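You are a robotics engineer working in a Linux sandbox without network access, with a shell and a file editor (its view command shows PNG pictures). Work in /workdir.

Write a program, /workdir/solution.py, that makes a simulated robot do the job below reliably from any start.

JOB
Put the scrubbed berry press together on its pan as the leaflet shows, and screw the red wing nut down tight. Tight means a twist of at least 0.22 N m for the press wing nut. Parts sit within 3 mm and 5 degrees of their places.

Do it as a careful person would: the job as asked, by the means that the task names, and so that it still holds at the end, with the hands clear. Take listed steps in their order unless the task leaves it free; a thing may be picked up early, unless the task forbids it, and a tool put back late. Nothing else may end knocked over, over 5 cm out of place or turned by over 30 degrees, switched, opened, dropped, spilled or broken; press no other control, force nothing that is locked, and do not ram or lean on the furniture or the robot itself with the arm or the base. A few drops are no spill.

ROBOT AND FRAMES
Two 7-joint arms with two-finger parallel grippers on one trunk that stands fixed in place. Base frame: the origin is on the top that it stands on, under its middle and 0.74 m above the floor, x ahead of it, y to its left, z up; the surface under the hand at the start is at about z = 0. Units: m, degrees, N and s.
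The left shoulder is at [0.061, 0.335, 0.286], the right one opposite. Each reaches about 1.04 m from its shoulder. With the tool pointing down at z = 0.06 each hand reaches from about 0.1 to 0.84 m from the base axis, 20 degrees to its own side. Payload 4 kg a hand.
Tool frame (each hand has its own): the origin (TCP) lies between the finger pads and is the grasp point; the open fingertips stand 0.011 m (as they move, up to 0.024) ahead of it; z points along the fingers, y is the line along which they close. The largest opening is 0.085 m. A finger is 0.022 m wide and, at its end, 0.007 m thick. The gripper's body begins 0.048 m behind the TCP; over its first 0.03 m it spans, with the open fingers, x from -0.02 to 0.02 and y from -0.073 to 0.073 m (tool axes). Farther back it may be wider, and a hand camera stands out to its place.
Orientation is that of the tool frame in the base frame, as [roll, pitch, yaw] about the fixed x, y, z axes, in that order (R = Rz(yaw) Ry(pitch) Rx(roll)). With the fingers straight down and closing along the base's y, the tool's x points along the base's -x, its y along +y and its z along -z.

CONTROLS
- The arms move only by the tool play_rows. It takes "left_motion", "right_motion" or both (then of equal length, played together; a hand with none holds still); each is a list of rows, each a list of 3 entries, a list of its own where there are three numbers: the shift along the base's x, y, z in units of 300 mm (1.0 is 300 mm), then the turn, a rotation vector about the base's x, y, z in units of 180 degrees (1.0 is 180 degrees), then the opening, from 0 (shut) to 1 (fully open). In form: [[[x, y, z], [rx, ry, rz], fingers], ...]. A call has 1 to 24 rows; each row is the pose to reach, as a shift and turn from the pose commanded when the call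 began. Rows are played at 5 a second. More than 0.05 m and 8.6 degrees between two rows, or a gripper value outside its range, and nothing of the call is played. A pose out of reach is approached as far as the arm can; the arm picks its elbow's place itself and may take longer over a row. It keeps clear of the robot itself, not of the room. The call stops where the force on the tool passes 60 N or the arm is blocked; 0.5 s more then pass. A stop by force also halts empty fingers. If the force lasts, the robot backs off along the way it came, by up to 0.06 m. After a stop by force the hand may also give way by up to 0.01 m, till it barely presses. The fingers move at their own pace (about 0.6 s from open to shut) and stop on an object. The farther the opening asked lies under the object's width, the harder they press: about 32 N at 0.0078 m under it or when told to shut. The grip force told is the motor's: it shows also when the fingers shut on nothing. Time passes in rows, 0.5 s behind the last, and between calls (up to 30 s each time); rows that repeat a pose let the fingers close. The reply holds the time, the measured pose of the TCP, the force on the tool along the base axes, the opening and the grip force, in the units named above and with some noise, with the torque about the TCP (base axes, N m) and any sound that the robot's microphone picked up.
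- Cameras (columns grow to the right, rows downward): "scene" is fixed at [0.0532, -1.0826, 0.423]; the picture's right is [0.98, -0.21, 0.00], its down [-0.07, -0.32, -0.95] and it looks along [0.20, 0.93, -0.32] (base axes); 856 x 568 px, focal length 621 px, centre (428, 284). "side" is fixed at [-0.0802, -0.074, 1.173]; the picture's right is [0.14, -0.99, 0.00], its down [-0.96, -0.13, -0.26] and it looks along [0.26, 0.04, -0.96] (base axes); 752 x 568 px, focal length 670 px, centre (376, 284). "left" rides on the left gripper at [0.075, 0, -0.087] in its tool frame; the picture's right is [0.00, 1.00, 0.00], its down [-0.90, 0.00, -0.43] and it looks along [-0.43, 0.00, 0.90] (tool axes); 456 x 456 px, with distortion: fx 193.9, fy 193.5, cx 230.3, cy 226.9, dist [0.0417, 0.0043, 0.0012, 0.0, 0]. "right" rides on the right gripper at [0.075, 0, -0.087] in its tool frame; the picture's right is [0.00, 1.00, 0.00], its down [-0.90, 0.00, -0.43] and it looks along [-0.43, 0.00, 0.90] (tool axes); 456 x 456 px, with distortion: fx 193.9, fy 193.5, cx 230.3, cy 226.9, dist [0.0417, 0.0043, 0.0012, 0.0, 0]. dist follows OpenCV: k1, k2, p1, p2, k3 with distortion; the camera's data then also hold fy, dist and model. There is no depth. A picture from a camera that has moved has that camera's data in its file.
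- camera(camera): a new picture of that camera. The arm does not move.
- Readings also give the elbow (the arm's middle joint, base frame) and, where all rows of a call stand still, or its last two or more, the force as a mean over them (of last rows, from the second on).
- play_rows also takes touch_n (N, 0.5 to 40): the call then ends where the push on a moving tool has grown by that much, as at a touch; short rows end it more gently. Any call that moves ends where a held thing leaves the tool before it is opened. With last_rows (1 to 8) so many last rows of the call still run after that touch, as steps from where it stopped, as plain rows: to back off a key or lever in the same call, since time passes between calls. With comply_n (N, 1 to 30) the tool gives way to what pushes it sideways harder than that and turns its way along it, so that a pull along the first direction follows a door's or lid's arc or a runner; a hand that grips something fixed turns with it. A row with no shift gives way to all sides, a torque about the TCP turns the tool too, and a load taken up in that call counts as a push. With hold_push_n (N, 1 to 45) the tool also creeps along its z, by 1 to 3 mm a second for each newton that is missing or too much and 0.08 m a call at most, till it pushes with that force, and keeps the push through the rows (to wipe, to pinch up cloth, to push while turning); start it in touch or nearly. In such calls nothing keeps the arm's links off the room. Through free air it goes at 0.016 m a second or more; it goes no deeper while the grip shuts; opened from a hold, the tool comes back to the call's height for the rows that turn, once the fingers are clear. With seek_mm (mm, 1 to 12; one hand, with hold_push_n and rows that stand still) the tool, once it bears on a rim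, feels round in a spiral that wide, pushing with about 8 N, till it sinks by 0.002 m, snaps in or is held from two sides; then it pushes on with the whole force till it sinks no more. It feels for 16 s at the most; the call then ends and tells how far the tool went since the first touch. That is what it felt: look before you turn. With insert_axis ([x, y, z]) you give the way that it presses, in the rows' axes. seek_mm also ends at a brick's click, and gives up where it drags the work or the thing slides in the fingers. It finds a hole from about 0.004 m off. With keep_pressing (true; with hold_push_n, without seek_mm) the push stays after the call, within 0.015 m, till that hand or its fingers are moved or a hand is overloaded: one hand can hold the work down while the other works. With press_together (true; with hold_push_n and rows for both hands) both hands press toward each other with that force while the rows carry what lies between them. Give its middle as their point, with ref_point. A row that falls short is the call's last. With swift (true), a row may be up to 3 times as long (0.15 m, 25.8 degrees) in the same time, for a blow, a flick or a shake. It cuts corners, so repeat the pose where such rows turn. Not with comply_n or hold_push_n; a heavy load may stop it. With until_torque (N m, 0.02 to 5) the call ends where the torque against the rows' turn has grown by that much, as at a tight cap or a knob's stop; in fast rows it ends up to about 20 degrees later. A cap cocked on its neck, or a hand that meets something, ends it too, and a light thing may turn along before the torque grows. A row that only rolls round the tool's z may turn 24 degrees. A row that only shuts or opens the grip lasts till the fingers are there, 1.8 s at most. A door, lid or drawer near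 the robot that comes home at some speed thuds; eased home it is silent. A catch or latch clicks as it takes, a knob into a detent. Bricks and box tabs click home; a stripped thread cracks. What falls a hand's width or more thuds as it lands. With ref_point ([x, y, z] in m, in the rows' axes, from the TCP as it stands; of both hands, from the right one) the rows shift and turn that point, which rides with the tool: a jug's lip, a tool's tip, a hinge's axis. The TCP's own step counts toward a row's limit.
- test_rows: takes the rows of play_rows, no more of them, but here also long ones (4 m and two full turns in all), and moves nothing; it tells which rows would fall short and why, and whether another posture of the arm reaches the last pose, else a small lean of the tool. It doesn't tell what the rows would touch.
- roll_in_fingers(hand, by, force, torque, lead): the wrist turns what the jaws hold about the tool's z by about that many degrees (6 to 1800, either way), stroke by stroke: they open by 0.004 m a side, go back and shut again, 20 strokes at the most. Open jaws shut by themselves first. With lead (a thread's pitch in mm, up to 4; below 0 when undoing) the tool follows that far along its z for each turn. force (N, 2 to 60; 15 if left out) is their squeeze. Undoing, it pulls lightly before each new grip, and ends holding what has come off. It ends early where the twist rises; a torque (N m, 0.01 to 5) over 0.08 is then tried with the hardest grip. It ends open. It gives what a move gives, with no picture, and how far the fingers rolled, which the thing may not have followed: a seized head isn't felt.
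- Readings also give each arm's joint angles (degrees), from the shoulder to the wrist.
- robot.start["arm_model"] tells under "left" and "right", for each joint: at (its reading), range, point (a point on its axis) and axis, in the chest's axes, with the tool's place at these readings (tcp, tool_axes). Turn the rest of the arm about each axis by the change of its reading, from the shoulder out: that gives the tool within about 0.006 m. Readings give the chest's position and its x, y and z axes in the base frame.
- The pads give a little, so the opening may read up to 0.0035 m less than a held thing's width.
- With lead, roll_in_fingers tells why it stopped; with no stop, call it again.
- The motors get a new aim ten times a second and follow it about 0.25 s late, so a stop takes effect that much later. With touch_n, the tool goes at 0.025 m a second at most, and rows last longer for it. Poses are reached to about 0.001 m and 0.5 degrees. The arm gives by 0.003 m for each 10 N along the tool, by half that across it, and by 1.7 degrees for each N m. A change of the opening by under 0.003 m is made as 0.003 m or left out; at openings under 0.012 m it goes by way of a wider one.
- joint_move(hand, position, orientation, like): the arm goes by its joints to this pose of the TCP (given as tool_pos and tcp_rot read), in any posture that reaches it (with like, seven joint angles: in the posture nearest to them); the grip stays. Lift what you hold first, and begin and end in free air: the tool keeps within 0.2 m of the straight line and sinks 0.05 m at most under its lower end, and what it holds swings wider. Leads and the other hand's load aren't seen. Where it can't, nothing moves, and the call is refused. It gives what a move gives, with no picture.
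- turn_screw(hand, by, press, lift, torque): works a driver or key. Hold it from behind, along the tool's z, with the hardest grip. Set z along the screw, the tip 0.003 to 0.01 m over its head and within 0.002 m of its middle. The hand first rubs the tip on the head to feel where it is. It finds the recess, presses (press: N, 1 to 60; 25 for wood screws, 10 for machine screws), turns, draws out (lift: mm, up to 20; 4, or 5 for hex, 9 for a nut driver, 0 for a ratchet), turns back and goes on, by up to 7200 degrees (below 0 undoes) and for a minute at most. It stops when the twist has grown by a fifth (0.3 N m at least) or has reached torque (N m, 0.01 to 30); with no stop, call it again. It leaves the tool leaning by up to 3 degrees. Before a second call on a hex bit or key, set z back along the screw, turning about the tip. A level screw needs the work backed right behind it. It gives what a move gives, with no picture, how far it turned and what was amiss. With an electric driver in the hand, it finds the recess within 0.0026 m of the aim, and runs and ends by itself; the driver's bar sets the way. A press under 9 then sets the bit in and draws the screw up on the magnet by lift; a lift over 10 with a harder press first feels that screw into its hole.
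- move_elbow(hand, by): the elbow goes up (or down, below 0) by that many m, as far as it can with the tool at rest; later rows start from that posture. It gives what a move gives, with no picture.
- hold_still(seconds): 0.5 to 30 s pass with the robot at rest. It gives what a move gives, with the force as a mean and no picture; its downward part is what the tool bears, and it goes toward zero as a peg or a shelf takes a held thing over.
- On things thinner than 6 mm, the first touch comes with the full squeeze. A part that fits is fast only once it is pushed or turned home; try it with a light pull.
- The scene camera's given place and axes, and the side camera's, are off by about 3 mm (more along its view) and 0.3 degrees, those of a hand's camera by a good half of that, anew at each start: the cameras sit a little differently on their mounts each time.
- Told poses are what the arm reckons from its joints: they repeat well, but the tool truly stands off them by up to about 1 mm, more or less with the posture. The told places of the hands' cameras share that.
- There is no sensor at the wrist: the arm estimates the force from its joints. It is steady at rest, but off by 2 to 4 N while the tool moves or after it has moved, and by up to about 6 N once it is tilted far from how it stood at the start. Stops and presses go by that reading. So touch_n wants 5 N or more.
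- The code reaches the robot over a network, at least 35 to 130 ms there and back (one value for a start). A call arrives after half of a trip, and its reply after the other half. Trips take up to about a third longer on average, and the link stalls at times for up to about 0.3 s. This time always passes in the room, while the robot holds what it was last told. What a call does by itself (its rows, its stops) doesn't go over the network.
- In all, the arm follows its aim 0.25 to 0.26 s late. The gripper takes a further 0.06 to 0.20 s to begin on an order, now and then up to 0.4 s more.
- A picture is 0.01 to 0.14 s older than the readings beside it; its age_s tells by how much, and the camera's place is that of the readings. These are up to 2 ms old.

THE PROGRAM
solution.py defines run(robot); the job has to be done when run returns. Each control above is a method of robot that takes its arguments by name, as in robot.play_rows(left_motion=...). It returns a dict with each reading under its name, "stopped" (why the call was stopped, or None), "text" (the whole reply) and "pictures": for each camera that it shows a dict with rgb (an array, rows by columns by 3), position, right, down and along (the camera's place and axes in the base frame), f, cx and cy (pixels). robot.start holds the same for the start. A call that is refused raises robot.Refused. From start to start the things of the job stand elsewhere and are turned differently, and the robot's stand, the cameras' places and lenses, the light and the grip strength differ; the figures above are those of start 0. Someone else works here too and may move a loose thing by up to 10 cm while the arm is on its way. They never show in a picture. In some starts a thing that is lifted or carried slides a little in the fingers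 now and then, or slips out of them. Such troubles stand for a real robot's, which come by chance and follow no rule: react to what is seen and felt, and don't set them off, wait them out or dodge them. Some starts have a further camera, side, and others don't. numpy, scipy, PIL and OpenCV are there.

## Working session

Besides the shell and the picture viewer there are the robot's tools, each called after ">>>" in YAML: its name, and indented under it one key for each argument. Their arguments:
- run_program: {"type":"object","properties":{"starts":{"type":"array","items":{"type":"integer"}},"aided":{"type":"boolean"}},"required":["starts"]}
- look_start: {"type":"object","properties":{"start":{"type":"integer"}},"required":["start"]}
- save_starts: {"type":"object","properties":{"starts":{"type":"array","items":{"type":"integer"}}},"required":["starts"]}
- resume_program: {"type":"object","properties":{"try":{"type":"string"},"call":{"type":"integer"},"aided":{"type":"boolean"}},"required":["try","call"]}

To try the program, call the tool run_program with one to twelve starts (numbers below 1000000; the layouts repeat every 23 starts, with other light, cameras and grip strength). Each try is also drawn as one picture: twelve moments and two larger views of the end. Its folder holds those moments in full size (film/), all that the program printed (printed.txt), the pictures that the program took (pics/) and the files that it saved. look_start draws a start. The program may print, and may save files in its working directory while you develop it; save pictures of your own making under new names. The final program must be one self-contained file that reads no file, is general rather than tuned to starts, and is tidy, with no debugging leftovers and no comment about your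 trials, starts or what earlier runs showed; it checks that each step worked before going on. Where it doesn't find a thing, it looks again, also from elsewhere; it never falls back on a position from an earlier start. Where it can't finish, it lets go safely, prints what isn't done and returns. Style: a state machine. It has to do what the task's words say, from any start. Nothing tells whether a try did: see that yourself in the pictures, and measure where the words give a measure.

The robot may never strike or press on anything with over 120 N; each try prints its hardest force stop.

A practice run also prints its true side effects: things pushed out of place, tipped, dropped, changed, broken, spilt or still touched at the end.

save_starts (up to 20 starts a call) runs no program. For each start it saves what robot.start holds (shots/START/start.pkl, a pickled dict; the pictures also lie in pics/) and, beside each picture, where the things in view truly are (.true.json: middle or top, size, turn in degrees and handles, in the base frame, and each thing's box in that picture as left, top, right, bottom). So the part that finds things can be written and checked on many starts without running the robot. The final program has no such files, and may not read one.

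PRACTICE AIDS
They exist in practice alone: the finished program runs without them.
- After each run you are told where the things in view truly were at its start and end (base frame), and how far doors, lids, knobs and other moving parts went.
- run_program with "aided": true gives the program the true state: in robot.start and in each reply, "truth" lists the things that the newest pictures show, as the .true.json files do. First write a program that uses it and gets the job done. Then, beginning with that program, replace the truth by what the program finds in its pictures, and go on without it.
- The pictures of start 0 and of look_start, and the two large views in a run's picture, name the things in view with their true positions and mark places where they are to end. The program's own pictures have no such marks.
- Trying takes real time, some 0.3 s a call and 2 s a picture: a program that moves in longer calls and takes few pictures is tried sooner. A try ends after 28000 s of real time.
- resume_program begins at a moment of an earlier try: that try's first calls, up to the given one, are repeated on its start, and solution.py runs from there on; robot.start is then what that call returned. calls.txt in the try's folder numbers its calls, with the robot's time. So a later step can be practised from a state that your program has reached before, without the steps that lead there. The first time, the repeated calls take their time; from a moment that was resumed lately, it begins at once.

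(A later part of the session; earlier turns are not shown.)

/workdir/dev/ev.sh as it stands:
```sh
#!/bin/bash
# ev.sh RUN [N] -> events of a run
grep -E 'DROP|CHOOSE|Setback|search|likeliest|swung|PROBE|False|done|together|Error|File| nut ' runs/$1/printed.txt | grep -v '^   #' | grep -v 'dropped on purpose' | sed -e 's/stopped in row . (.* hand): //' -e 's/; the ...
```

```bash
cd /workdir; cat src/a_head.py src/e_parts.py
```

```text
"""Assembles the berry press on its pan and screws the wing nut down.

The parts are found with the hand cameras by fitting their known shapes to the
edges in the pictures. Each grasp is planned on a model of the arms and of what
stands on the table. A state machine (class Job) takes the parts in the
leaflet's order and checks each one before it goes on.

Lengths are in metres and angles in degrees, joint angles in radians.
"""
import itertools
from collections import Counter
from contextlib import suppress
from dataclasses import dataclass, field, replace
from functools import cache, cached_property

import cv2
import numpy as np
from scipy.spatial import cKDTree
from scipy.spatial.transform import Rotation

UP = np.array([0.0, 0.0, 1.0])


# ---------------------------------------------------------------- poses

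def shift(x=0.0, y=0.0, z=0.0):
    pose = np.eye(4)
    pose[:3, 3] = x, y, z
    return pose


def turn(axis, degrees):
    i, j = {"x": (1, 2), "y": (2, 0), "z": (0, 1)}[axis]
    cos, sin = np.cos(np.radians(degrees)), np.sin(np.radians(degrees))
    pose = np.eye(4)
    pose[[i, i, j, j], [i, j, i, j]] = cos, -sin, sin, cos
    return pose


def inverse(pose):
    return np.linalg.inv(pose)


def apply(pose, points):
    return np.asarray(points) @ pose[:3, :3].T + pose[:3, 3]


def nudged(pose, change):
    """The pose shifted and turned about its own origin, in the outer frame's axes."""
    new = pose.copy()
    new[:3, :3] = Rotation.from_rotvec(change[3:], degrees=True).as_matrix() @ pose[:3, :3]
    new[:3, 3] += change[:3]
    return new


def swivelled(pose, pivot, twist):
    """The pose turned about the point pivot by the rotation vector twist."""
    return nudged(shift(*pivot), np.append(np.zeros(3), twist)) @ shift(*-np.array(pivot)) @ pose


def difference(goal, start):
    """The change that nudges start onto goal."""
    twist = Rotation.from_matrix(goal[..., :3, :3] @ np.swapaxes(start[..., :3, :3], -1, -2))
    return np.concatenate([goal[..., :3, 3] - start[..., :3, 3], twist.as_rotvec(degrees=True)], axis=-1)


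def length(vectors):
    return np.sqrt(np.einsum("...i,...i", vectors, vectors))


def unit(vectors):
    return vectors / np.maximum(length(vectors), 1e-12)[..., None]


def wrapped(degrees, period=360.0):
    return (degrees + period / 2) % period - period / 2


def heading(vector):
    return np.degrees(np.arctan2(vector[1], vector[0]))


def angle_between(a, b):
    return np.degrees(np.arccos(np.clip(unit(a) @ unit(b), -1, 1)))


def first(items):
    return items[0]


def aimed(azimuth, tilt=0.0):
    """A tool that points down, then swung by tilt toward azimuth, its camera on that side."""
    return turn("z", azimuth) @ turn("y", -tilt) @ turn("x", 180)


# ---------------------------------------------------------------- the press and its parts

FLOOR = 0.055
RING_TOP = 0.0686
SPINDLE_TOP = 0.19
OUTLET = 0.090
POCKET = 0.056
POCKET_TURNS = [turn("z", angle) for angle in range(0, 360, 45)]

# The pan's frame lies on the table under the spindle, its x axis toward the outlet.
SPINDLE = Tube(0, 0.007, FLOOR, SPINDLE_TOP)
PAN = Shape(
    Tube(0, 0.115, 0.046, FLOOR), Tube(0.108, 0.115, FLOOR, 0.0703), Octagon(0.0463, 0.0663, FLOOR, RING_TOP), SPINDLE,
    Tube(0, 0.014, 0.015, FLOOR, at=(OUTLET, 0)),
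    *[Block(size, turn("z", angle) @ shift(*middle)) for angle in (60, 180, 300)
      for size, middle in (((0.05, 0.026, 0.01), (0.116, 0, 0.005)), ((0.03, 0.016, 0.044), (0.102, 0, 0.022)))],
    edges=[circle([0, 0, 0.0703], 0.1078)] + [
        segment(*apply(turned, [(flat, -half, RING_TOP), (flat, half, RING_TOP)])) for turned in POCKET_TURNS
        for flat, half in ((0.0462, 0.017), (0.0502, 0.016), (0.0615, 0.016), (0.0663, 0.025))])

# The leaflet's frame lies under the middle of its lower edge, its x axis toward the back.
SHEET = Block((0.002, 0.42, 0.297), shift(z=0.003) @ turn("y", 30) @ shift(z=0.1485))
LEAFLET = Shape(SHEET, Block((0.19, 0.42, 0.002), shift(0.1, 0, 0.001)),
                Block((0.08, 0.3, 0.15), shift(0.15, 0, 0.075)), edges=SHEET.rims)

TRUNK = Shape(Tube(0, 0.052, 0, 0.047), Tube(0, 0.042, 0, 0.085),
              Block((0.19, 0.054, 0.024), shift(-0.016, 0.006, 0.091)),
              Rod((0, 0, 0.1), (-0.155, 0, 0.72), 0.018), Ball((-0.11, 0, 0.83), 0.15))

RACK_BLOCK = Block((0.128, 0.184, 0.022), shift(z=0.011))
SLOTS = [shift(x, y, 0.006) for x in (-0.033, 0.033) for y in (-0.069, -0.023, 0.023, 0.069)]
SLOT_DEPTH = 0.016
# A stave stands straight in its slot, or leans as far as the slot's play lets it.
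LEANS = np.array([shift(z=0.008) @ turn("x", angle) @ shift(z=-0.008) for angle in (0, -7.5, 7.5)])


def stave_block(pose=np.eye(4)):
    return Block((0.036, 0.01, 0.095), pose @ shift(z=0.0475))


def rack_shape(staves):
    """The rack with its staves (for each slot a pose in the rack's frame, or None) and the empty slots' mouths."""
    mouths = [Block((0.038, 0.012, 0), slot @ shift(z=SLOT_DEPTH)) for slot in SLOTS]
    return Shape(RACK_BLOCK, *[mouth if pose is None else stave_block(pose) for mouth, pose in zip(mouths, staves)])


# Seen edge-on, a stave shares its long edges with much else. The two ends of its top are its own.
STAVE_ENDS = Shape(stave_block(), edges=[segment((x, -0.005, 0.095), (x, 0.005, 0.095)) for x in (-0.018, 0.018)])
RACK = rack_shape([None] * len(SLOTS))
LUGS = [Block((0.004, 0.028, 0.024), shift(x, 0, 0.032)) for x in (-0.063, 0.063)]
SIEVE_MIDDLE = np.array([0, 0, 0.024])
ON_ITS_SIDE = shift(0, 0, 0.0139) @ turn("y", 96) @ shift(z=-0.0165)
FACE_DOWN = shift(-0.0475, 0, 0.005) @ turn("y", 90) @ turn("z", 90)
ON_EDGE = shift(-0.0475, 0, 0.018) @ turn("y", 90)
ON_ITS_HUB = shift(-0.015, 0, 0.0155) @ turn("y", 90) @ turn("z", 90)
# Let go on the rim of its hub like this, the nut tips onto its foot.
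ON_ITS_RIM = turn("x", 30) @ shift(y=0.0155)


@dataclass(eq=False)
class Grip:
    """The tool's pose in a part's frame, the part's width between the pads, and how much wider they are opened."""
    pose: np.ndarray
    width: float
    play: float


def grips(width, lowest, depth, tilts, at=(0.0, 0.0), azimuths=(0,), rest=np.eye(4), play=0.02):
    """Grips, tilted about the closing line, on a part that has the pose rest.

    The pads reach down to lowest, and their point depth behind the fingertips lies over the point at.
    """
    heights = lowest + depth * np.cos(np.radians(tilts)) + 0.011 * np.abs(np.sin(np.radians(tilts)))
    back = shift(z=depth - fingertip(width))
    return [Grip(inverse(rest) @ shift(*at, height) @ aimed(azimuth, tilt) @ back, width, play)
            for tilt, height in zip(tilts, heights) for azimuth in azimuths]


def lying_stave_grips(tilt):
    return [grip for width, lowest, rest, play in ((0.036, 0.0015, FACE_DOWN, 0.01), (0.01, 0.015, ON_EDGE, 0.02))
            for x in (0, 0.035, -0.035) for grip in grips(width, lowest, 0.004, (tilt,), (x, 0), (0, 180), rest, play)]


@dataclass(eq=False)
class Kind:
    """A kind of thing.

    Its hue is as View.hues gives it. A turn by period about its z axis leaves it the same (0: any turn).
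    A body of the kind counts as seen from the support sure on. Its grips are listed best first; the spare ones serve
    only to stand it where it can be gripped anew. lying holds its poses on the bench when toppled, its top toward x,
    and with the lying grips it can be laid down another way.
    """
    name: str
    shape: Shape
    hue: tuple
    period: int = 0
    sure: float = 0.5
    grips: list = field(default_factory=list)
    spare_grips: list = field(default_factory=list)
    lying: tuple = ()
    lying_grips: list = field(default_factory=list)

    @property
    def turns(self):
        return np.array([turn("z", angle) for angle in range(0, 360, self.period or 15)])


METAL = (0.0, 0.0)
STRAINER = Kind(
    "strainer", Shape(Tube(0, 0.0095, 0, 0.012), Tube(0, 0.0145, 0.012, 0.014), Tube(0, 0.0125, 0.014, 0.033)),
    METAL, 0, 0.3, grips(0.025, 0.0165, 0.01, (0, -20, 20, 40, 55, -40)), grips(0.025, 0.0165, 0.006, (65, -40, 75)),
    (ON_ITS_SIDE,), grips(0.025, 0.003, 0.008, (0, 30), (0.008, 0), (0, 180), ON_ITS_SIDE))
DRAIN_PLATE = Kind(
    "drain plate", Shape(Tube(0.00775, 0.045, 0, 0.0035), Tube(0.00775, 0.0115, 0.0035, 0.02)),
    METAL, 0, 0.5, grips(0.023, 0.0045, 0.009, (50, 56, -42, 0, 14)), grips(0.023, 0.0045, 0.004, (64,)))
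PRESS_PLATE = Kind(
    "press plate", Shape(Tube(0.0125, 0.045, 0, 0.016), Tube(0.0125, 0.025, 0.016, 0.03)),
    (0.15, 0.17), 0, 0.55, grips(0.05, 0.017, 0.01, (40, 50, -38, 0, 20)), grips(0.05, 0.017, 0.004, (60, 70)))
SPACER = Kind(
    "spacer", Shape(Tube(0.00775, 0.027, 0, 0.022)),
    (0.26, 0.21), 0, 0.55, grips(0.054, 0.002, 0.01, (40, 25, 50, 0, -35)), grips(0.054, 0.005, 0.004, (56, 64)))
STAVE = Kind(
    "stave", Shape(stave_block()),
    (0.2, 0.29), 180, 0.3, grips(0.01, 0.077, 0.009, (0,)) + grips(0.01, 0.072, 0.01, (-20, 20, -35, 35, 50)),
    grips(0.036, 0.0015, 0.002, (-40, -30), (0.03, 0), (0,), FACE_DOWN, 0.01)
    + grips(0.036, 0.0015, 0.002, (45, 55), (0.03, 0), (180,), FACE_DOWN, 0.01) + lying_stave_grips(35),
    (FACE_DOWN, ON_EDGE), lying_stave_grips(0))
HOOP = Kind(
    "hoop", Shape(Octagon(0.054, 0.065, 0.017, 0.0205), Octagon(0.062, 0.065, 0, 0.017), *LUGS),
    METAL, 180, 0.45, grips(0.004, 0.0235, 0.01, (0, 20, -20, 35, -35), (0.063, 0), (90, -90)),
    [grip for angle in (45, 90, 135)
     for grip in grips(0.011, 0.004, 0.01, (0,), (0.0595, 0), (90, -90), turn("z", angle))])
COLLAR = Kind(
    "collar", Shape(Tube(0.00775, 0.022, 0, 0.01)),
    (0.24, 0.9), 0, 0.5, grips(0.044, 0.001, 0.005, (0,)) + grips(0.044, 0.001, 0.012, (35, 50, -35)),
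    grips(0.044, 0.001, 0.003, (54, 60)))
NUT = Kind(
    "wing nut", Shape(Tube(0.0075, 0.0155, 0, 0.03),
                      *[Rod((side * 0.016, 0, 0.022), (side * 0.04, 0, 0.022), 0.006) for side in (-1, 1)],
                      *[Ball((side * 0.0455, 0, 0.022), 0.0095) for side in (-1, 1)]),
    (0.8, 0.08), 180, 0.45, grips(0.031, 0.008, 0.01, (0,)),
    grips(0.031, 0.008, 0.01, (20, -20, 40, 55), play=0.012) + grips(0.031, 0.016, 0.006, (0,), play=0.008)
    + grips(0.012, 0.015, 0.007, (0,), (0.0265, 0), (0, 180), play=0.008)
    + grips(0.03, 0.022, 0.005, (0, 20, -20), (0, 0), (90, -90), ON_ITS_HUB),
    (ON_ITS_HUB,), grips(0.031, 0.0095, 0.006, (0, 20, 40), (-0.013, 0), (0,), ON_ITS_HUB))
FULL_RACK = Kind(
    "stave rack", Shape(RACK_BLOCK, *map(stave_block, SLOTS),
                        edges=[edge for edge in RACK_BLOCK.rims if edge[:, 2].min() > 0.02]), (0.19, 0.24), 180)


@dataclass(eq=False)
class Seat:
    """Where a part is put, in the pan's frame, and the height at which its origin first meets its guide.

    A part that sinks the rest of the way by itself may be let go as much as short above; the nut is screwed that far.
    A seat in the rack also has a pose in the rack's frame, its slot.
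    """
    kind: Kind
    pose: np.ndarray
    entry: float
    any_turn: bool = False
    short: float = 0.0
    slot: np.ndarray = None


STAVE_TOP = FLOOR + 0.095
# In the leaflet's order.
SEATS = [Seat(STRAINER, shift(OUTLET, 0, FLOOR - 0.012), FLOOR),
         Seat(DRAIN_PLATE, shift(z=FLOOR), SPINDLE_TOP, short=0.003),
         Seat(PRESS_PLATE, shift(z=FLOOR + 0.004), SPINDLE_TOP, short=0.003),
         *[Seat(SPACER, shift(z=FLOOR + 0.034 + 0.022 * below), SPINDLE_TOP, short=0.003) for below in range(3)],
         *[Seat(STAVE, turned @ shift(POCKET, 0, FLOOR) @ turn("z", 90), RING_TOP) for turned in POCKET_TURNS],
         Seat(HOOP, shift(z=STAVE_TOP - 0.017) @ turn("z", 90), STAVE_TOP),
         Seat(COLLAR, shift(z=FLOOR + 0.1), SPINDLE_TOP, short=0.003),
         Seat(NUT, shift(z=FLOOR + 0.11), SPINDLE_TOP, any_turn=True, short=0.011)]
```

```bash
cd /workdir; cat src/g_arm.py src/h_world.py
```

```text
# ---------------------------------------------------------------- driving the arms

TOUCH = 7.0


class Setback(Exception):
    """A step that did not work as planned."""


class OutOfReach(Setback):
    """A move that the arm could not follow to its end."""


class Readings:
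    """The robot, and the newest of each of its readings."""

    def __init__(self, robot):
        self.robot, self.values = robot, dict(robot.start)

    def call(self, control, **arguments):
        try:
            reply = getattr(self.robot, control)(**arguments)
        except self.robot.Refused as refusal:
            raise Setback(f"{control} was refused: {refusal}") from None
        self.values.update(reply)
        return reply


class Arm:
    ROWS_PER_CALL = 24

    def __init__(self, readings, hand):
        self.readings, self.hand = readings, hand
        self.side = 1 if hand == "left" else -1
        self.kinematics = Kinematics(readings.robot.start, hand)
        self.aim, self.grip = self.pose, min(self.opening, FULL_OPENING)
        picture = readings.robot.start["pictures"].get(hand) or self._picture()
        self.lens = Lens(inverse(self.pose) @ camera_pose(picture))
        self.first_view = View(picture, self.lens, self.pose, self.grip)
        foot = self.kinematics.points[0, :2]
        self.base = Body(Shape(Tube(0, 0.047, 0, 0.2, foot), Tube(0, 0.058, 0.2, 0.33, foot)), np.eye(4))

    def _reading(self, name):
        return np.array(self.readings.values[f"{self.hand}_{name}"], float)

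    @property
    def pose(self):
        pose = shift(*self._reading("tool_pos"))
        pose[:3, :3] = Rotation.from_euler("xyz", self._reading("tcp_rot"), degrees=True).as_matrix()
        return pose

    @property
    def height(self):
        return self._reading("tool_pos")[2]

    @property
    def posture(self):
        return np.radians(self._reading("joint angles"))

    @property
    def wrist_turn(self):
        """How far the last joint is turned counterclockwise, as seen from above."""
        return np.degrees(self.posture[6]) * np.sign(self.kinematics.chain(self.posture[None])[2][0, 6, 2])

    @property
    def opening(self):
        return float(self._reading("gripper_width"))

    @property
    def force(self):
        return self._reading("wrist_force")

    @property
    def torque(self):
        return self._reading("ft_torque")

    def body(self):
        """The whole arm, as it stands now, as an obstacle."""
        (tool,), (points,), _ = self.kinematics.chain(self.posture[None])
        palm = apply(tool, (0, 0, -0.11))
        return Body(Shape(Rod(points[1], points[3], 0.065), Rod(points[3], points[5], 0.06), Rod(points[5], palm, 0.06),
                          Ball(palm, 0.11), Ball(apply(tool, (0, 0, -0.03)), 0.08)), np.eye(4))

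    def _picture(self):
        return self.readings.call("camera", camera=self.hand)["pictures"][self.hand]

    def look(self):
        return View(self._picture(), self.lens, self.pose, min(self.opening, FULL_OPENING))

    def _rows(self, poses):
        changes = difference(np.array(poses), self.aim) / [0.3, 0.3, 0.3, 180, 180, 180]
        return [[change[:3].tolist(), change[3:].tolist(), self.grip / FULL_OPENING] for change in changes]

    def _calls(self, goals, stride, sweep, pause):
        """The poses on the way through the goals, in lots that one call can play."""
        poses, start = [], self.aim
        for goal in goals:
            change = difference(goal, start)
            count = int(np.ceil(max(length(change[:3]) / stride, length(change[3:]) / sweep, 1e-6)))
            poses += [nudged(start, change * step / count) for step in range(1, count + 1)]
            start = goal
        poses += poses[-1:] * pause
        size = min(self.ROWS_PER_CALL, int(170 / sweep))
        return [poses[begin:begin + size] for begin in range(0, len(poses), size)]

    def move(self, *goals, stride=0.04, sweep=7.0, pause=0, **options):
        """Moves along straight lines through the goals; tells why it stopped early, else None."""
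        for poses in self._calls(goals, stride, sweep, pause):
            reply = self.readings.call("play_rows", **{f"{self.hand}_motion": self._rows(poses)}, **options)
            short = next((f"{name}: {text}" for name, text in reply.items() if "out of reach" in name), None)
            if reply["stopped"] or short:
                self.aim = self.pose
                return reply["stopped"] or short
            self.aim = poses[-1]
        return None

    def go(self, *goals, **options):
        """A move through free air, which has to arrive."""
        why = self.move(*goals, **options)
        if why:
            raise (OutOfReach if "out of reach" in why else Setback)(why)
        if length(difference(self.aim, self.pose)[:3]) > 0.002:
            self.aim = self.pose

    def feel(self, *goals, stride=0.005):
        """A slow move that ends at a touch; tells whether there was one."""
        why = self.move(*goals, stride=stride, touch_n=TOUCH)
        if why and "as much as was asked" not in why:
            raise Setback(why)
        return bool(why)

    def settle(self, goal, point):
        """Comes down onto the goal, as judged at a point of the tool frame.

        Friction makes the joints stop short in a way that repeats, so each correction also comes from above.
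        """
        for _ in range(3):
            self.aim, above = self.pose, shift(z=0.006) @ goal
            self.go(above, above, goal, stride=0.012, pause=1)
            if length(apply(goal, point) - apply(self.pose, point)) < 0.0005:
                break

    def rise_to(self, height, stride=0.015):
        if self.height < height:
            self.aim = self.pose
            self.go(shift(z=height - self.height) @ self.aim, stride=stride)

    def sink_to(self, height, stride=0.005):
        """Feels its way straight down. A touch is tried once more, as the force estimate may have been wrong."""
        for _ in range(4):
            before = self.height
            if before < height + 0.001 or not self.feel(shift(z=height - before) @ self.aim, stride=stride):
                return
            if before - self.height < 0.002:
                return
            stride = min(stride, 0.002)

    def twist(self, axis, degrees, sweep, **options):
        """Rolls the tool about the z axis of the pose axis; tells whether the torque stopped it."""
        self.aim = self.pose
        goals = [axis @ turn("z", angle) @ inverse(axis) @ self.aim for angle in np.linspace(0, degrees, 4)[1:]]
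        why = self.move(*goals, sweep=sweep, **options)
        self.aim = self.pose
        if why and "the torque grew" not in why:
            raise Setback(why)
        return bool(why)

    def set_opening(self, opening, pause=2):
        self.grip = float(np.clip(opening, 0, FULL_OPENING))
        self.move(self.aim, pause=pause)

    def swing(self, posture):
        """Goes to the posture on a straight line of the joints, in pieces short enough to be taken directly."""
        start = self.posture
        pieces = int(np.ceil((np.abs(posture - start) / np.radians([50, 40, 50, 50, 80, 60, 150])).max() + 1e-9))
        for like in np.linspace(start, posture, pieces + 1)[1:]:
            goal = self.kinematics.pose(like)
            try:
                why = self.readings.call(
                    "joint_move", hand=self.hand, position=goal[:3, 3].tolist(), like=np.degrees(like).tolist(),
                    orientation=Rotation.from_matrix(goal[:3, :3]).as_euler("xyz", degrees=True).tolist())["stopped"]
            except Setback:
                why = self.move(*self.kinematics.chain(np.linspace(self.posture, like, 7)[1:])[0])
            arrived = not why and length(difference(goal, self.pose)[:3]) < 0.003
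            self.aim = goal if arrived else self.pose
            joints = self.kinematics.chain(np.array([self.posture, like]))[1]
            if why or length(joints[1] - joints[0]).max() > 0.1:
                raise Setback(why or "the arm took another posture")


# ---------------------------------------------------------------- planning

HOVER = 0.31
STEEPEST_TILT = 77
RISES = np.array([0, 0.005, 0.008, 0.012, 0.025, 0.04, 0.06, 0.085, 0.115, 0.15, 0.2, 1.0])
# The courses of ways: at each corner the rise, and how far the tool has drawn back toward the wrist.
STRAIGHT = np.array([(0.0, 0.0)])
SLANTED = np.array([(0.006, 0.0), (0.04, 0.04), (0.25, 0.09)])
FLAT = np.array([(0.002, 0.0), (0.012, 0.06), (0.25, 0.1)])


def tightness(room):
    """From 0 with ample room to 1 with none left; infinite where room lacks."""
    return np.where(room > 0, np.exp(-np.abs(room)), np.inf)


def travel_cost(posture, postures):
    return 0.06 * np.abs(postures - posture) @ [1, 1, 1, 1, 1, 1, 0.5]


@dataclass(eq=False)
class Way:
    """A path between a tool pose and the free air above it, where the arm has the posture top.

    A skew way begins along the faces of the pads, however they lean.
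    """
    end: np.ndarray
    course: np.ndarray = field(default_factory=lambda: STRAIGHT)
    skew: bool = False
    cost: float = 0.0
    top: np.ndarray = None

    def at(self, rise):
        rise, closing = min(rise, HOVER - self.end[2, 3]), self.end[:3, 1]
        back = unit(np.cross(closing, UP))
        back *= -np.sign(back @ (self.end[:3, 2] + 0.1 * self.end[:3, 0]))
        aside = -self.skew * closing[2] * closing * [1, 1, 0] / max(1 - closing[2] ** 2, 0.1)
        return shift(*(rise * UP + np.interp(rise, *self.course.T) * back + min(rise, 0.04) * aside)) @ self.end

    def between(self, start, stop):
        """The poses to go through from one rise to another."""
        corners = [rise for rise in {*self.course[:2, 0], 0.04} if min(start, stop) < rise < max(start, stop)]
        return [self.at(rise) for rise in sorted(corners, reverse=stop < start) + [stop]]


class World:
    """What stands on the bench, as far as it is known. The bench and its pan stand in a corner of the room.

    The last piece of furniture is the leaflet: until that is found, all the room that it could take up.
    """

    CORNER = np.array([0.46, 0.615])
    BERTH = 0.012

    def __init__(self, arms, pan):
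        self.pan = pan
        unknown = Body(Shape(Block((0.25, 0.9, 0.27), shift(0.34, 0.1, 0.135))), shift(*pan.pose[:3, 3]))
        self.furniture = [Body(TRUNK, np.eye(4)), *[arm.base for arm in arms], unknown]
        self.resting = {arm: arm.body() for arm in arms}
        self.things = []

    @property
    def bench(self):
        """The middle of the bench and half its sides."""
        return self.pan.pose[:3, 3] + [0.04, 0, 0], (0.4, 0.6)

    def occluders(self, *but):
        return [body for body in (self.pan, *self.furniture, *self.things) if body not in but]

    def gaps(self, spheres, arm, ignore=()):
        """How much room each set of spheres has. What is no part of the job gets a wider berth."""
        centres, radii = spheres[..., :3], spheres[..., 3]
        nearest = (self.pan.pose[:2, 3] + self.CORNER - centres[..., :2]).min(axis=-1) - self.BERTH
        wide = self.furniture + [body for other, body in self.resting.items() if other is not arm]
        for body in (*wide, self.pan, *self.things):
            if body not in ignore:
                distance = body.distance(centres, radii + 0.06) - (self.BERTH if body in wide else 0.0005)
                nearest = np.minimum(nearest, distance)
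        over_bench = (centres[..., 2] - 1.3 * radii).min(axis=-1) + 0.002
        return np.minimum((nearest - radii).min(axis=-1), np.where(over_bench > 0, np.inf, over_bench))

    def hand_room(self, arm, tools, carried, ignore=()):
        """The room about what rides with the tool, 1 being a fair amount."""
        spheres = np.broadcast_to(carried, tools.shape[:-2] + carried.shape).copy()
        spheres[..., :3] = carried[:, :3] @ np.swapaxes(tools[..., :3, :3], -1, -2) + tools[..., None, :3, 3]
        return self.gaps(spheres, arm, ignore) / 0.008

    def link_room(self, arm, postures):
        """The room about the arm's links, 1 being a fair amount."""
        hand, links = arm.kinematics.spheres(postures, hand_spheres(FULL_OPENING)[::3])
        upper_arm = links[:, None, :7]
        own = length(hand[:, :, None, :3] - upper_arm[..., :3]) - hand[:, :, None, 3] - upper_arm[..., 3] + 0.01
        return np.minimum(self.gaps(links[:, 3:], arm, [arm.base]), own.min(axis=(1, 2))) / 0.025

    def posture_risk(self, arm, postures):
        straight_wrist = np.exp(-np.abs(postures[:, 5]) / 0.25)
        return (tightness(self.link_room(arm, postures)) + tightness((arm.kinematics.leeway(postures) - 3) / 10)
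                + straight_wrist)

    def best_posture(self, arm, goals, carried):
        """The safest near posture that holds one of the goals, or None."""
        postures, which = arm.kinematics.solutions(goals)
        if not len(postures):
            return None
        costs = (tightness(self.hand_room(arm, goals, carried))[which] + self.posture_risk(arm, postures)
                 + travel_cost(arm.posture, postures))
        return postures[costs.argmin()] if np.isfinite(costs.min()) else None

    def best_way(self, arm, ways, loads, start):
        """The best of the ways for an arm that comes from the posture start, or None.

        Each load is a set of spheres that ride with the tool from some height up, and the bodies that it may touch.
        """
        ways = [way for way in ways if angle_between(way.end[:3, 2], -UP) < STEEPEST_TILT]
        if not ways:
            return None
        paths = np.array([[way.at(rise) for rise in RISES] for way in ways])
        rooms = [np.where(paths[..., 2, 3] < lowest, np.inf, self.hand_room(arm, paths, spheres, ignore))
                 for spheres, lowest, ignore in loads]
        costs = tightness(np.min(rooms, axis=(0, 2))) + [0.3 * way.course.any() for way in ways]
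        free = np.flatnonzero(np.isfinite(costs))
        if not len(free):
            return None
        postures, which = arm.kinematics.solutions(paths[free, 0])
        if not len(postures):
            return None
        which, risks = free[which], self.posture_risk(arm, postures)
        for goals in paths[which][:, [5, 7, 9, 10, 11]].swapaxes(0, 1):
            before, postures = postures, arm.kinematics.follow(postures, goals, 3)
            smooth = arm.kinematics.reaches(postures, goals) & (np.abs(postures - before).max(axis=1) < 0.7)
            risks = np.maximum(risks, np.where(smooth, self.posture_risk(arm, postures), np.inf))
        costs = costs[which] + risks + travel_cost(start, postures)
        best = costs.argmin()
        return replace(ways[which[best]], cost=costs[best], top=postures[best]) if np.isfinite(costs[best]) else None

    def route(self, arm, goal, carried):
        """Postures to swing through, the goal last. Near its ends the route may be as tight as they are."""
        kinematics, ends = arm.kinematics, np.array([arm.posture, goal])

        def rooms(postures):
            tools = kinematics.chain(postures)[0]
            return np.minimum(self.hand_room(arm, tools, carried), self.link_room(arm, postures)), tools[:, 2, 3]

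        end_rooms, end_heights = rooms(ends)
        usual = np.clip(end_rooms.min() - 0.1, 0.2, 0.9)

        def toward(a, b):
            """The posture b if the line from a to it is clear, else a point short of the first obstacle."""
            postures = np.linspace(a, b, int(np.abs(b - a).max() / 0.07) + 3)
            room, heights = rooms(postures)
            near_ends = (end_rooms - 0.3 + np.abs(postures[:, None] - ends).max(axis=2)).min(axis=1)
            blocked = (room < np.minimum(usual, near_ends)) | (heights < end_heights.min() - 0.03)
            return postures[int(0.7 * blocked.argmax())] if blocked.any() else b

        def shortened(path):
            farthest = next((i for i in range(len(path) - 1, 1, -1) if toward(path[0], path[i]) is path[i]), 1)
            return [path[farthest]] + (shortened(path[farthest:]) if farthest < len(path) - 1 else [])

        if toward(ends[0], goal) is goal:
            return [goal]
        random = np.random.default_rng(0)
        trees = [[[ends[0]]], [[goal]]]
        for attempt in range(1000):
            near, far = trees[attempt % 2], trees[1 - attempt % 2]
            spread = np.radians([30, 20, 30, 20, 30, 25, 40]) * min(0.4 + attempt / 150, 2.5)
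            via = np.clip(ends[0] + random.random(7) * (goal - ends[0]) + spread * random.normal(size=7),
                          kinematics.low + 0.1, kinematics.high - 0.1)
            branch = min(near, key=lambda path: length(path[-1] - via))
            via = toward(branch[-1], via)
            if length(via - branch[-1]) > 0.1:
                near.append(branch + [via])
                other = min(far, key=lambda path: length(path[-1] - via))
                if toward(via, other[-1]) is other[-1]:
                    path = branch + [via] + other[::-1]
                    return shortened(path[::-1] if attempt % 2 else path)
        raise Setback("no way leads there")
```

```bash
cd /workdir/dev; cat t92.py; cat judge.py; cat e2.sh
```

```text
"""natural slips: where the tool was"""
import glob,re,json,numpy as np,pickle,os
for d in sorted(glob.glob('/workdir/runs/01[689]*')+glob.glob('/workdir/runs/02[0-9]*')+glob.glob('/workdir/runs/031*')):
    if not os.path.exists(d+'/printed.txt'): continue
    L=open(d+'/printed.txt').read().split('\n'); s=int(d.split('start')[-1])
    what=None; t0=None; p0=None
    pany=None
    if os.path.exists(d+'/snap.pkl'):
        try: pany=pickle.load(open(d+'/snap.pkl','rb'))['pan'][:2,3]
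        except Exception: pass
    for i,l in enumerate(L):
        if 'CHOOSE' in l: what=' '.join(l.split()[2:4]); t0=None
        m=re.match(r'   #(\d+) ([\d.]+)s\S* (\S+) (\S) .*?\[([-\d., e]+)\] \[[-\d., e]+\] F .* w ([\d.]+) ([\d.]+)',l)
        if m and what:
            if t0 is None and float(m[7])>10: t0=float(m[2]); p0=np.array(eval(m[5]))
            if 'left the tool' in l and t0:
                p=np.array(eval(m[5])); print(d[-11:],what[:12].ljust(12),m[3],'dt %.1f'%(float(m[2])-t0),'z %.3f'%p[2],'moved %.2f'%np.linalg.norm((p-p0)[:2]),'r pan %.2f'%np.linalg.norm(p[:2]-pany) if pany is not None else '')
"""short verdict per run dir: closing line, setbacks, cpu, and the last truths of seated parts"""
import sys,glob,re
for d in sorted(glob.glob(f'/workdir/runs/{sys.argv[1]}_*'),key=lambda d:int(d.split('start')[-1])):
    L=[l.strip() for l in open(d+'/printed.txt') if l.strip()]
    sb=[re.sub(r'^Setback in ','',l)[:60] for l in L if l.startswith('Setback')]
    end=[l for l in L if l.startswith(('The press','Not done')) or 'Error' in l or 'HOOKERR' in l]
    print(d.split('/')[-1],end[-1][-60:] if end else '??','| probes',sum(' PROBE ' in l for l in L),'|',sb[:6],len(sb))
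#!/bin/bash
/workdir/dev/ev.sh $1 400 | grep -v "CHOOSE.* [0-9]* \(left\|right\) .* tilt 0 to\| nut [0-9]\|found wing\|sight wing nut True\|release wing" | uniq -c | sed 's/^ *1 //' | cut -c1-${3:-140} | head -${2:-45}
# notes (dev only)
Leaflet order: strainer->outlet hole; drain plate (hub up); press plate (boss up); 3 spacers; 8 staves; hoop (lugs up, at +-90deg to outlet); collar; wing nut.
Pan bolted. ring top z~.065, rim z~.068, floor ~.05, spindle top ~.185. start0 pan ~(0.3153,-0.1235) outlet toward -x
play_rows: 'stopped' None even when falling short (joint 7 limit +-175). tool yaw psi (rz(psi)@DOWN): forbidden psi = azimuth from shoulder; centre = camera facing away from shoulder.
dev/xlib.py explore lib, dev/geo.py camera helpers, dev/sheet.py contact sheets. print lots of dots at end is useless; output tail is shown in the tool reply.
camera() reply has no readings. Falling short adds key "<hand> hand out of reach, approached as far as the arm can"; test_rows -> 'every row is in reach' key.
Gripper (tool frame): pad x+-.011, z -.013...024 (shut), rounded corners; links x+-.02 z<-.02; palm z=-.048; body r=.0375 z<-.10; box x -.033..-.055, z -.083..-.12, y+-.021;
 camera cube corners (x,z) (.064,-.091),(.085,-.082),(.1,-.105); wrist module x .04-.08 z -.14..-.17 y+-.046. wrist 0.3095 behind TCP, must be >=.245 from shoulder.
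Parts: press plate d.09x.016, boss d.05 to .03, hole .025; spacer d.054x.022 hole .0155 (chamfer); strainer stem d.019x.012, flange d.029, body d.025 to .036.
Plan: grasp rings with tool tilted ~48deg about closing axis (camera on top) so that the spindle passes the palm.
Robot's row IK == unweighted pseudo-inverse (my emulation within 1deg). Pockets: apothem ~50.7..62, length ~37; ring walls 46.3-50.7, 62-66.5
drain: disc d.09x.003, hub d.023 to .02, dots on top only. nut: hub d.031x.030, wings d.011 at z.021, balls d.019 at +-.05. stave foot chamfered ~2mm. collar d.044x.01 hole .0155.
hoop: flange apothem .053...065 top z .018, skirt inner ~.062, lugs 30x4 to z .044 along its local x; same grey as table; one-lug grasp holds fine.
tip(w) = -0.0325+sqrt(.0572^2-(w/2-.0052)^2)
Program is built from src/*.py by ./build.sh (concatenation); dev hooks are in dev/, appended only for practice.
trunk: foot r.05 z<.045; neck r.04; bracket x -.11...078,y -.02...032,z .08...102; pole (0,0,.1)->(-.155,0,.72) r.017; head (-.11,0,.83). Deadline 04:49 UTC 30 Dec
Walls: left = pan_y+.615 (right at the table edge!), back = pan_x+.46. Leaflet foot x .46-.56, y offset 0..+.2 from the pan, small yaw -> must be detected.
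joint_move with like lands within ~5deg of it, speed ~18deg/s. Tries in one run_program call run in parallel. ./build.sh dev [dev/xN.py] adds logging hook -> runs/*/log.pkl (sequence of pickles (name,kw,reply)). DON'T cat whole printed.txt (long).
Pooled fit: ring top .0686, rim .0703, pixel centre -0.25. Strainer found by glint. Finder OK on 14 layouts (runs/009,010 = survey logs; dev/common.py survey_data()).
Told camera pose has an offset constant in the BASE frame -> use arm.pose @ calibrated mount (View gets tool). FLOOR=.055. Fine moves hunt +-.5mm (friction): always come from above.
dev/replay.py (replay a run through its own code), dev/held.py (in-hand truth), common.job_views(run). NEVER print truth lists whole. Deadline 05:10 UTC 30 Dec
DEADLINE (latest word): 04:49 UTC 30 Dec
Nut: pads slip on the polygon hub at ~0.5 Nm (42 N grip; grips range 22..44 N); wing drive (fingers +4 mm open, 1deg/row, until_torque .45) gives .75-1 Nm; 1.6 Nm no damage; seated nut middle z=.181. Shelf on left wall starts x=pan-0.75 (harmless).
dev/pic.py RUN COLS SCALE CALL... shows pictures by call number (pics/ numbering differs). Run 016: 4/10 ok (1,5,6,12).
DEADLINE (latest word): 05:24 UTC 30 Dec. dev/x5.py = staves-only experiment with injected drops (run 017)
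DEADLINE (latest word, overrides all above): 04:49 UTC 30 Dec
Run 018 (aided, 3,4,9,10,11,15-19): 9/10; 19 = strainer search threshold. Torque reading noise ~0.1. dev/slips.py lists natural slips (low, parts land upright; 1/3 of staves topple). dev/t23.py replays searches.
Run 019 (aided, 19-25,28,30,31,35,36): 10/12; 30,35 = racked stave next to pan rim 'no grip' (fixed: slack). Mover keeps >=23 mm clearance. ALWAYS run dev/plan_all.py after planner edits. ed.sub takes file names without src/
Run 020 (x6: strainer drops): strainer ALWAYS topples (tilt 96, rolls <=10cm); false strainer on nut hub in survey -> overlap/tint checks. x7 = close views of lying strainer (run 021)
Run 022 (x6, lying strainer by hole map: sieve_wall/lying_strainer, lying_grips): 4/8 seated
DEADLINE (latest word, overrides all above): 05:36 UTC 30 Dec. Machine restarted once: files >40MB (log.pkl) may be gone
```

```bash
cd /workdir/dev; python3 t92.py | tail -70
```

```text
/016_start0 spacer 4     play_ dt 1.6 z 0.063 moved 0.00 
/016_start0 stave 8      play_ dt 1.6 z 0.148 moved 0.00 
/016_start0 stave ASIDE  play_ dt 1.3 z 0.136 moved 0.00 
/016_start0 stave ASIDE  play_ dt 14.9 z 0.119 moved 0.08 
/016_start0 stave ASIDE  play_ dt 13.2 z 0.119 moved 0.04 
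/016_start1 collar 15    play_ dt 2.8 z 0.197 moved 0.00 
/016_start1 wing nut     play_ dt 1.4 z 0.072 moved 0.00 
016_start13 drain plate  play_ dt 3.3 z 0.198 moved 0.07 
016_start13 stave 7      play_ dt 1.3 z 0.144 moved 0.00 
018_start15 drain plate  play_ dt 3.5 z 0.311 moved 0.00 r pan 0.49
018_start15 stave 6      play_ dt 1.3 z 0.147 moved 0.00 r pan 0.22
018_start15 collar 15    play_ dt 3.4 z 0.293 moved 0.00 r pan 0.21
019_start19 drain plate  play_ dt 2.0 z 0.070 moved 0.00 r pan 0.36
019_start19 spacer 4     play_ dt 1.3 z 0.065 moved 0.00 r pan 0.45
019_start23 press plate  play_ dt 3.1 z 0.216 moved 0.00 r pan 0.45
019_start23 spacer 3     play_ dt 2.8 z 0.187 moved 0.00 r pan 0.22
019_start23 wing nut     play_ dt 2.8 z 0.181 moved 0.00 r pan 0.33
019_start28 wing nut     play_ dt 1.5 z 0.072 moved 0.00 r pan 0.43
019_start30 press plate  play_ dt 3.6 z 0.252 moved 0.08 r pan 0.36
020_start14 strainer 0   play_ dt 0.9 z 0.076 moved 0.00 r pan 0.28
/023_start0 drain plate  play_ dt 1.7 z 0.069 moved 0.00 r pan 0.39
/023_start0 stave 11     play_ dt 1.5 z 0.147 moved 0.00 r pan 0.29
/023_start0 wing nut     play_ dt 2.8 z 0.241 moved 0.00 r pan 0.46
023_start19 press plate  joint dt 5.2 z 0.317 moved 0.13 r pan 0.35
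023_start19 wing nut     play_ dt 2.8 z 0.191 moved 0.00 r pan 0.49
023_start35 wing nut     play_ dt 2.9 z 0.190 moved 0.00 r pan 0.29
/023_start8 collar 15    play_ dt 3.6 z 0.177 moved 0.00 r pan 0.42
024_start19 wing nut     play_ dt 14.4 z 0.072 moved 0.20 r pan 0.34
/025_start0 wing nut     play_ dt 8.2 z 0.071 moved 0.12 r pan 0.49
025_start35 wing nut     joint dt 11.6 z 0.357 moved 0.03 r pan 0.30
025_start35 wing nut     play_ dt 1.3 z 0.072 moved 0.00 r pan 0.31
026_start37 wing nut     play_ dt 26.5 z 0.458 moved 0.41 r pan 0.58
026_start46 spacer 3     play_ dt 3.7 z 0.301 moved 0.00 r pan 0.22
026_start46 stave 8      play_ dt 1.8 z 0.148 moved 0.00 r pan 0.24
026_start48 drain plate  play_ dt 1.5 z 0.067 moved 0.00 r pan 0.29
028_start37 hoop 14      joint dt 4.9 z 0.295 moved 0.18 r pan 0.36
028_start42 press plate  play_ dt 2.0 z 0.093 moved 0.00 r pan 0.46
028_start42 spacer 4     play_ dt 3.2 z 0.205 moved 0.00 r pan 0.45
028_start46 spacer 3     play_ dt 3.1 z 0.196 moved 0.00 r pan 0.22
028_start46 stave ASIDE  play_ dt 3.0 z 0.213 moved 0.00 r pan 0.18
028_start49 stave 7      play_ dt 3.3 z 0.309 moved 0.00 r pan 0.22
028_start51 stave 7      play_ dt 1.6 z 0.147 moved 0.00 r pan 0.28
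028_start51 hoop 14      joint dt 7.0 z 0.311 moved 0.09 r pan 0.42
028_start55 stave 13     play_ dt 2.9 z 0.260 moved 0.00 r pan 0.24
029_start46 stave ASIDE  play_ dt 11.7 z 0.206 moved 0.45 r pan 0.50
029_start46 stave 9      play_ dt 21.4 z 0.193 moved 0.28 r pan 0.06
029_start46 stave ASIDE  play_ dt 1.7 z 0.066 moved 0.00 r pan 0.32
031_start64 press plate  play_ dt 1.5 z 0.080 moved 0.00 r pan 0.43
031_start64 spacer 3     joint dt 5.3 z 0.311 moved 0.14 r pan 0.24
031_start65 spacer 4     joint dt 5.9 z 0.311 moved 0.33 r pan 0.13
031_start67 drain plate  play_ dt 3.1 z 0.241 moved 0.00 r pan 0.42
031_start67 stave 6      play_ dt 1.6 z 0.149 moved 0.00 r pan 0.22
031_start69 stave 9      play_ dt 1.2 z 0.138 moved 0.00 r pan 0.21
031_start69 stave 9      play_ dt 1.5 z 0.148 moved 0.00 r pan 0.24
031_start71 spacer 4     play_ dt 1.6 z 0.064 moved 0.00 r pan 0.22
031_start71 collar 15    joint dt 5.2 z 0.310 moved 0.08 r pan 0.36
031_start71 collar 15    play_ dt 1.8 z 0.063 moved 0.00 r pan 0.36
031_start71 collar 15    play_ dt 3.6 z 0.308 moved 0.00 r pan 0.36
031_start71 wing nut     play_ dt 3.0 z 0.222 moved 0.00 r pan 0.33
031_start73 hoop 14      joint dt 8.5 z 0.303 moved 0.31 r pan 0.23
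031_start73 collar 15    play_ dt 1.4 z 0.063 moved 0.00 r pan 0.18
```

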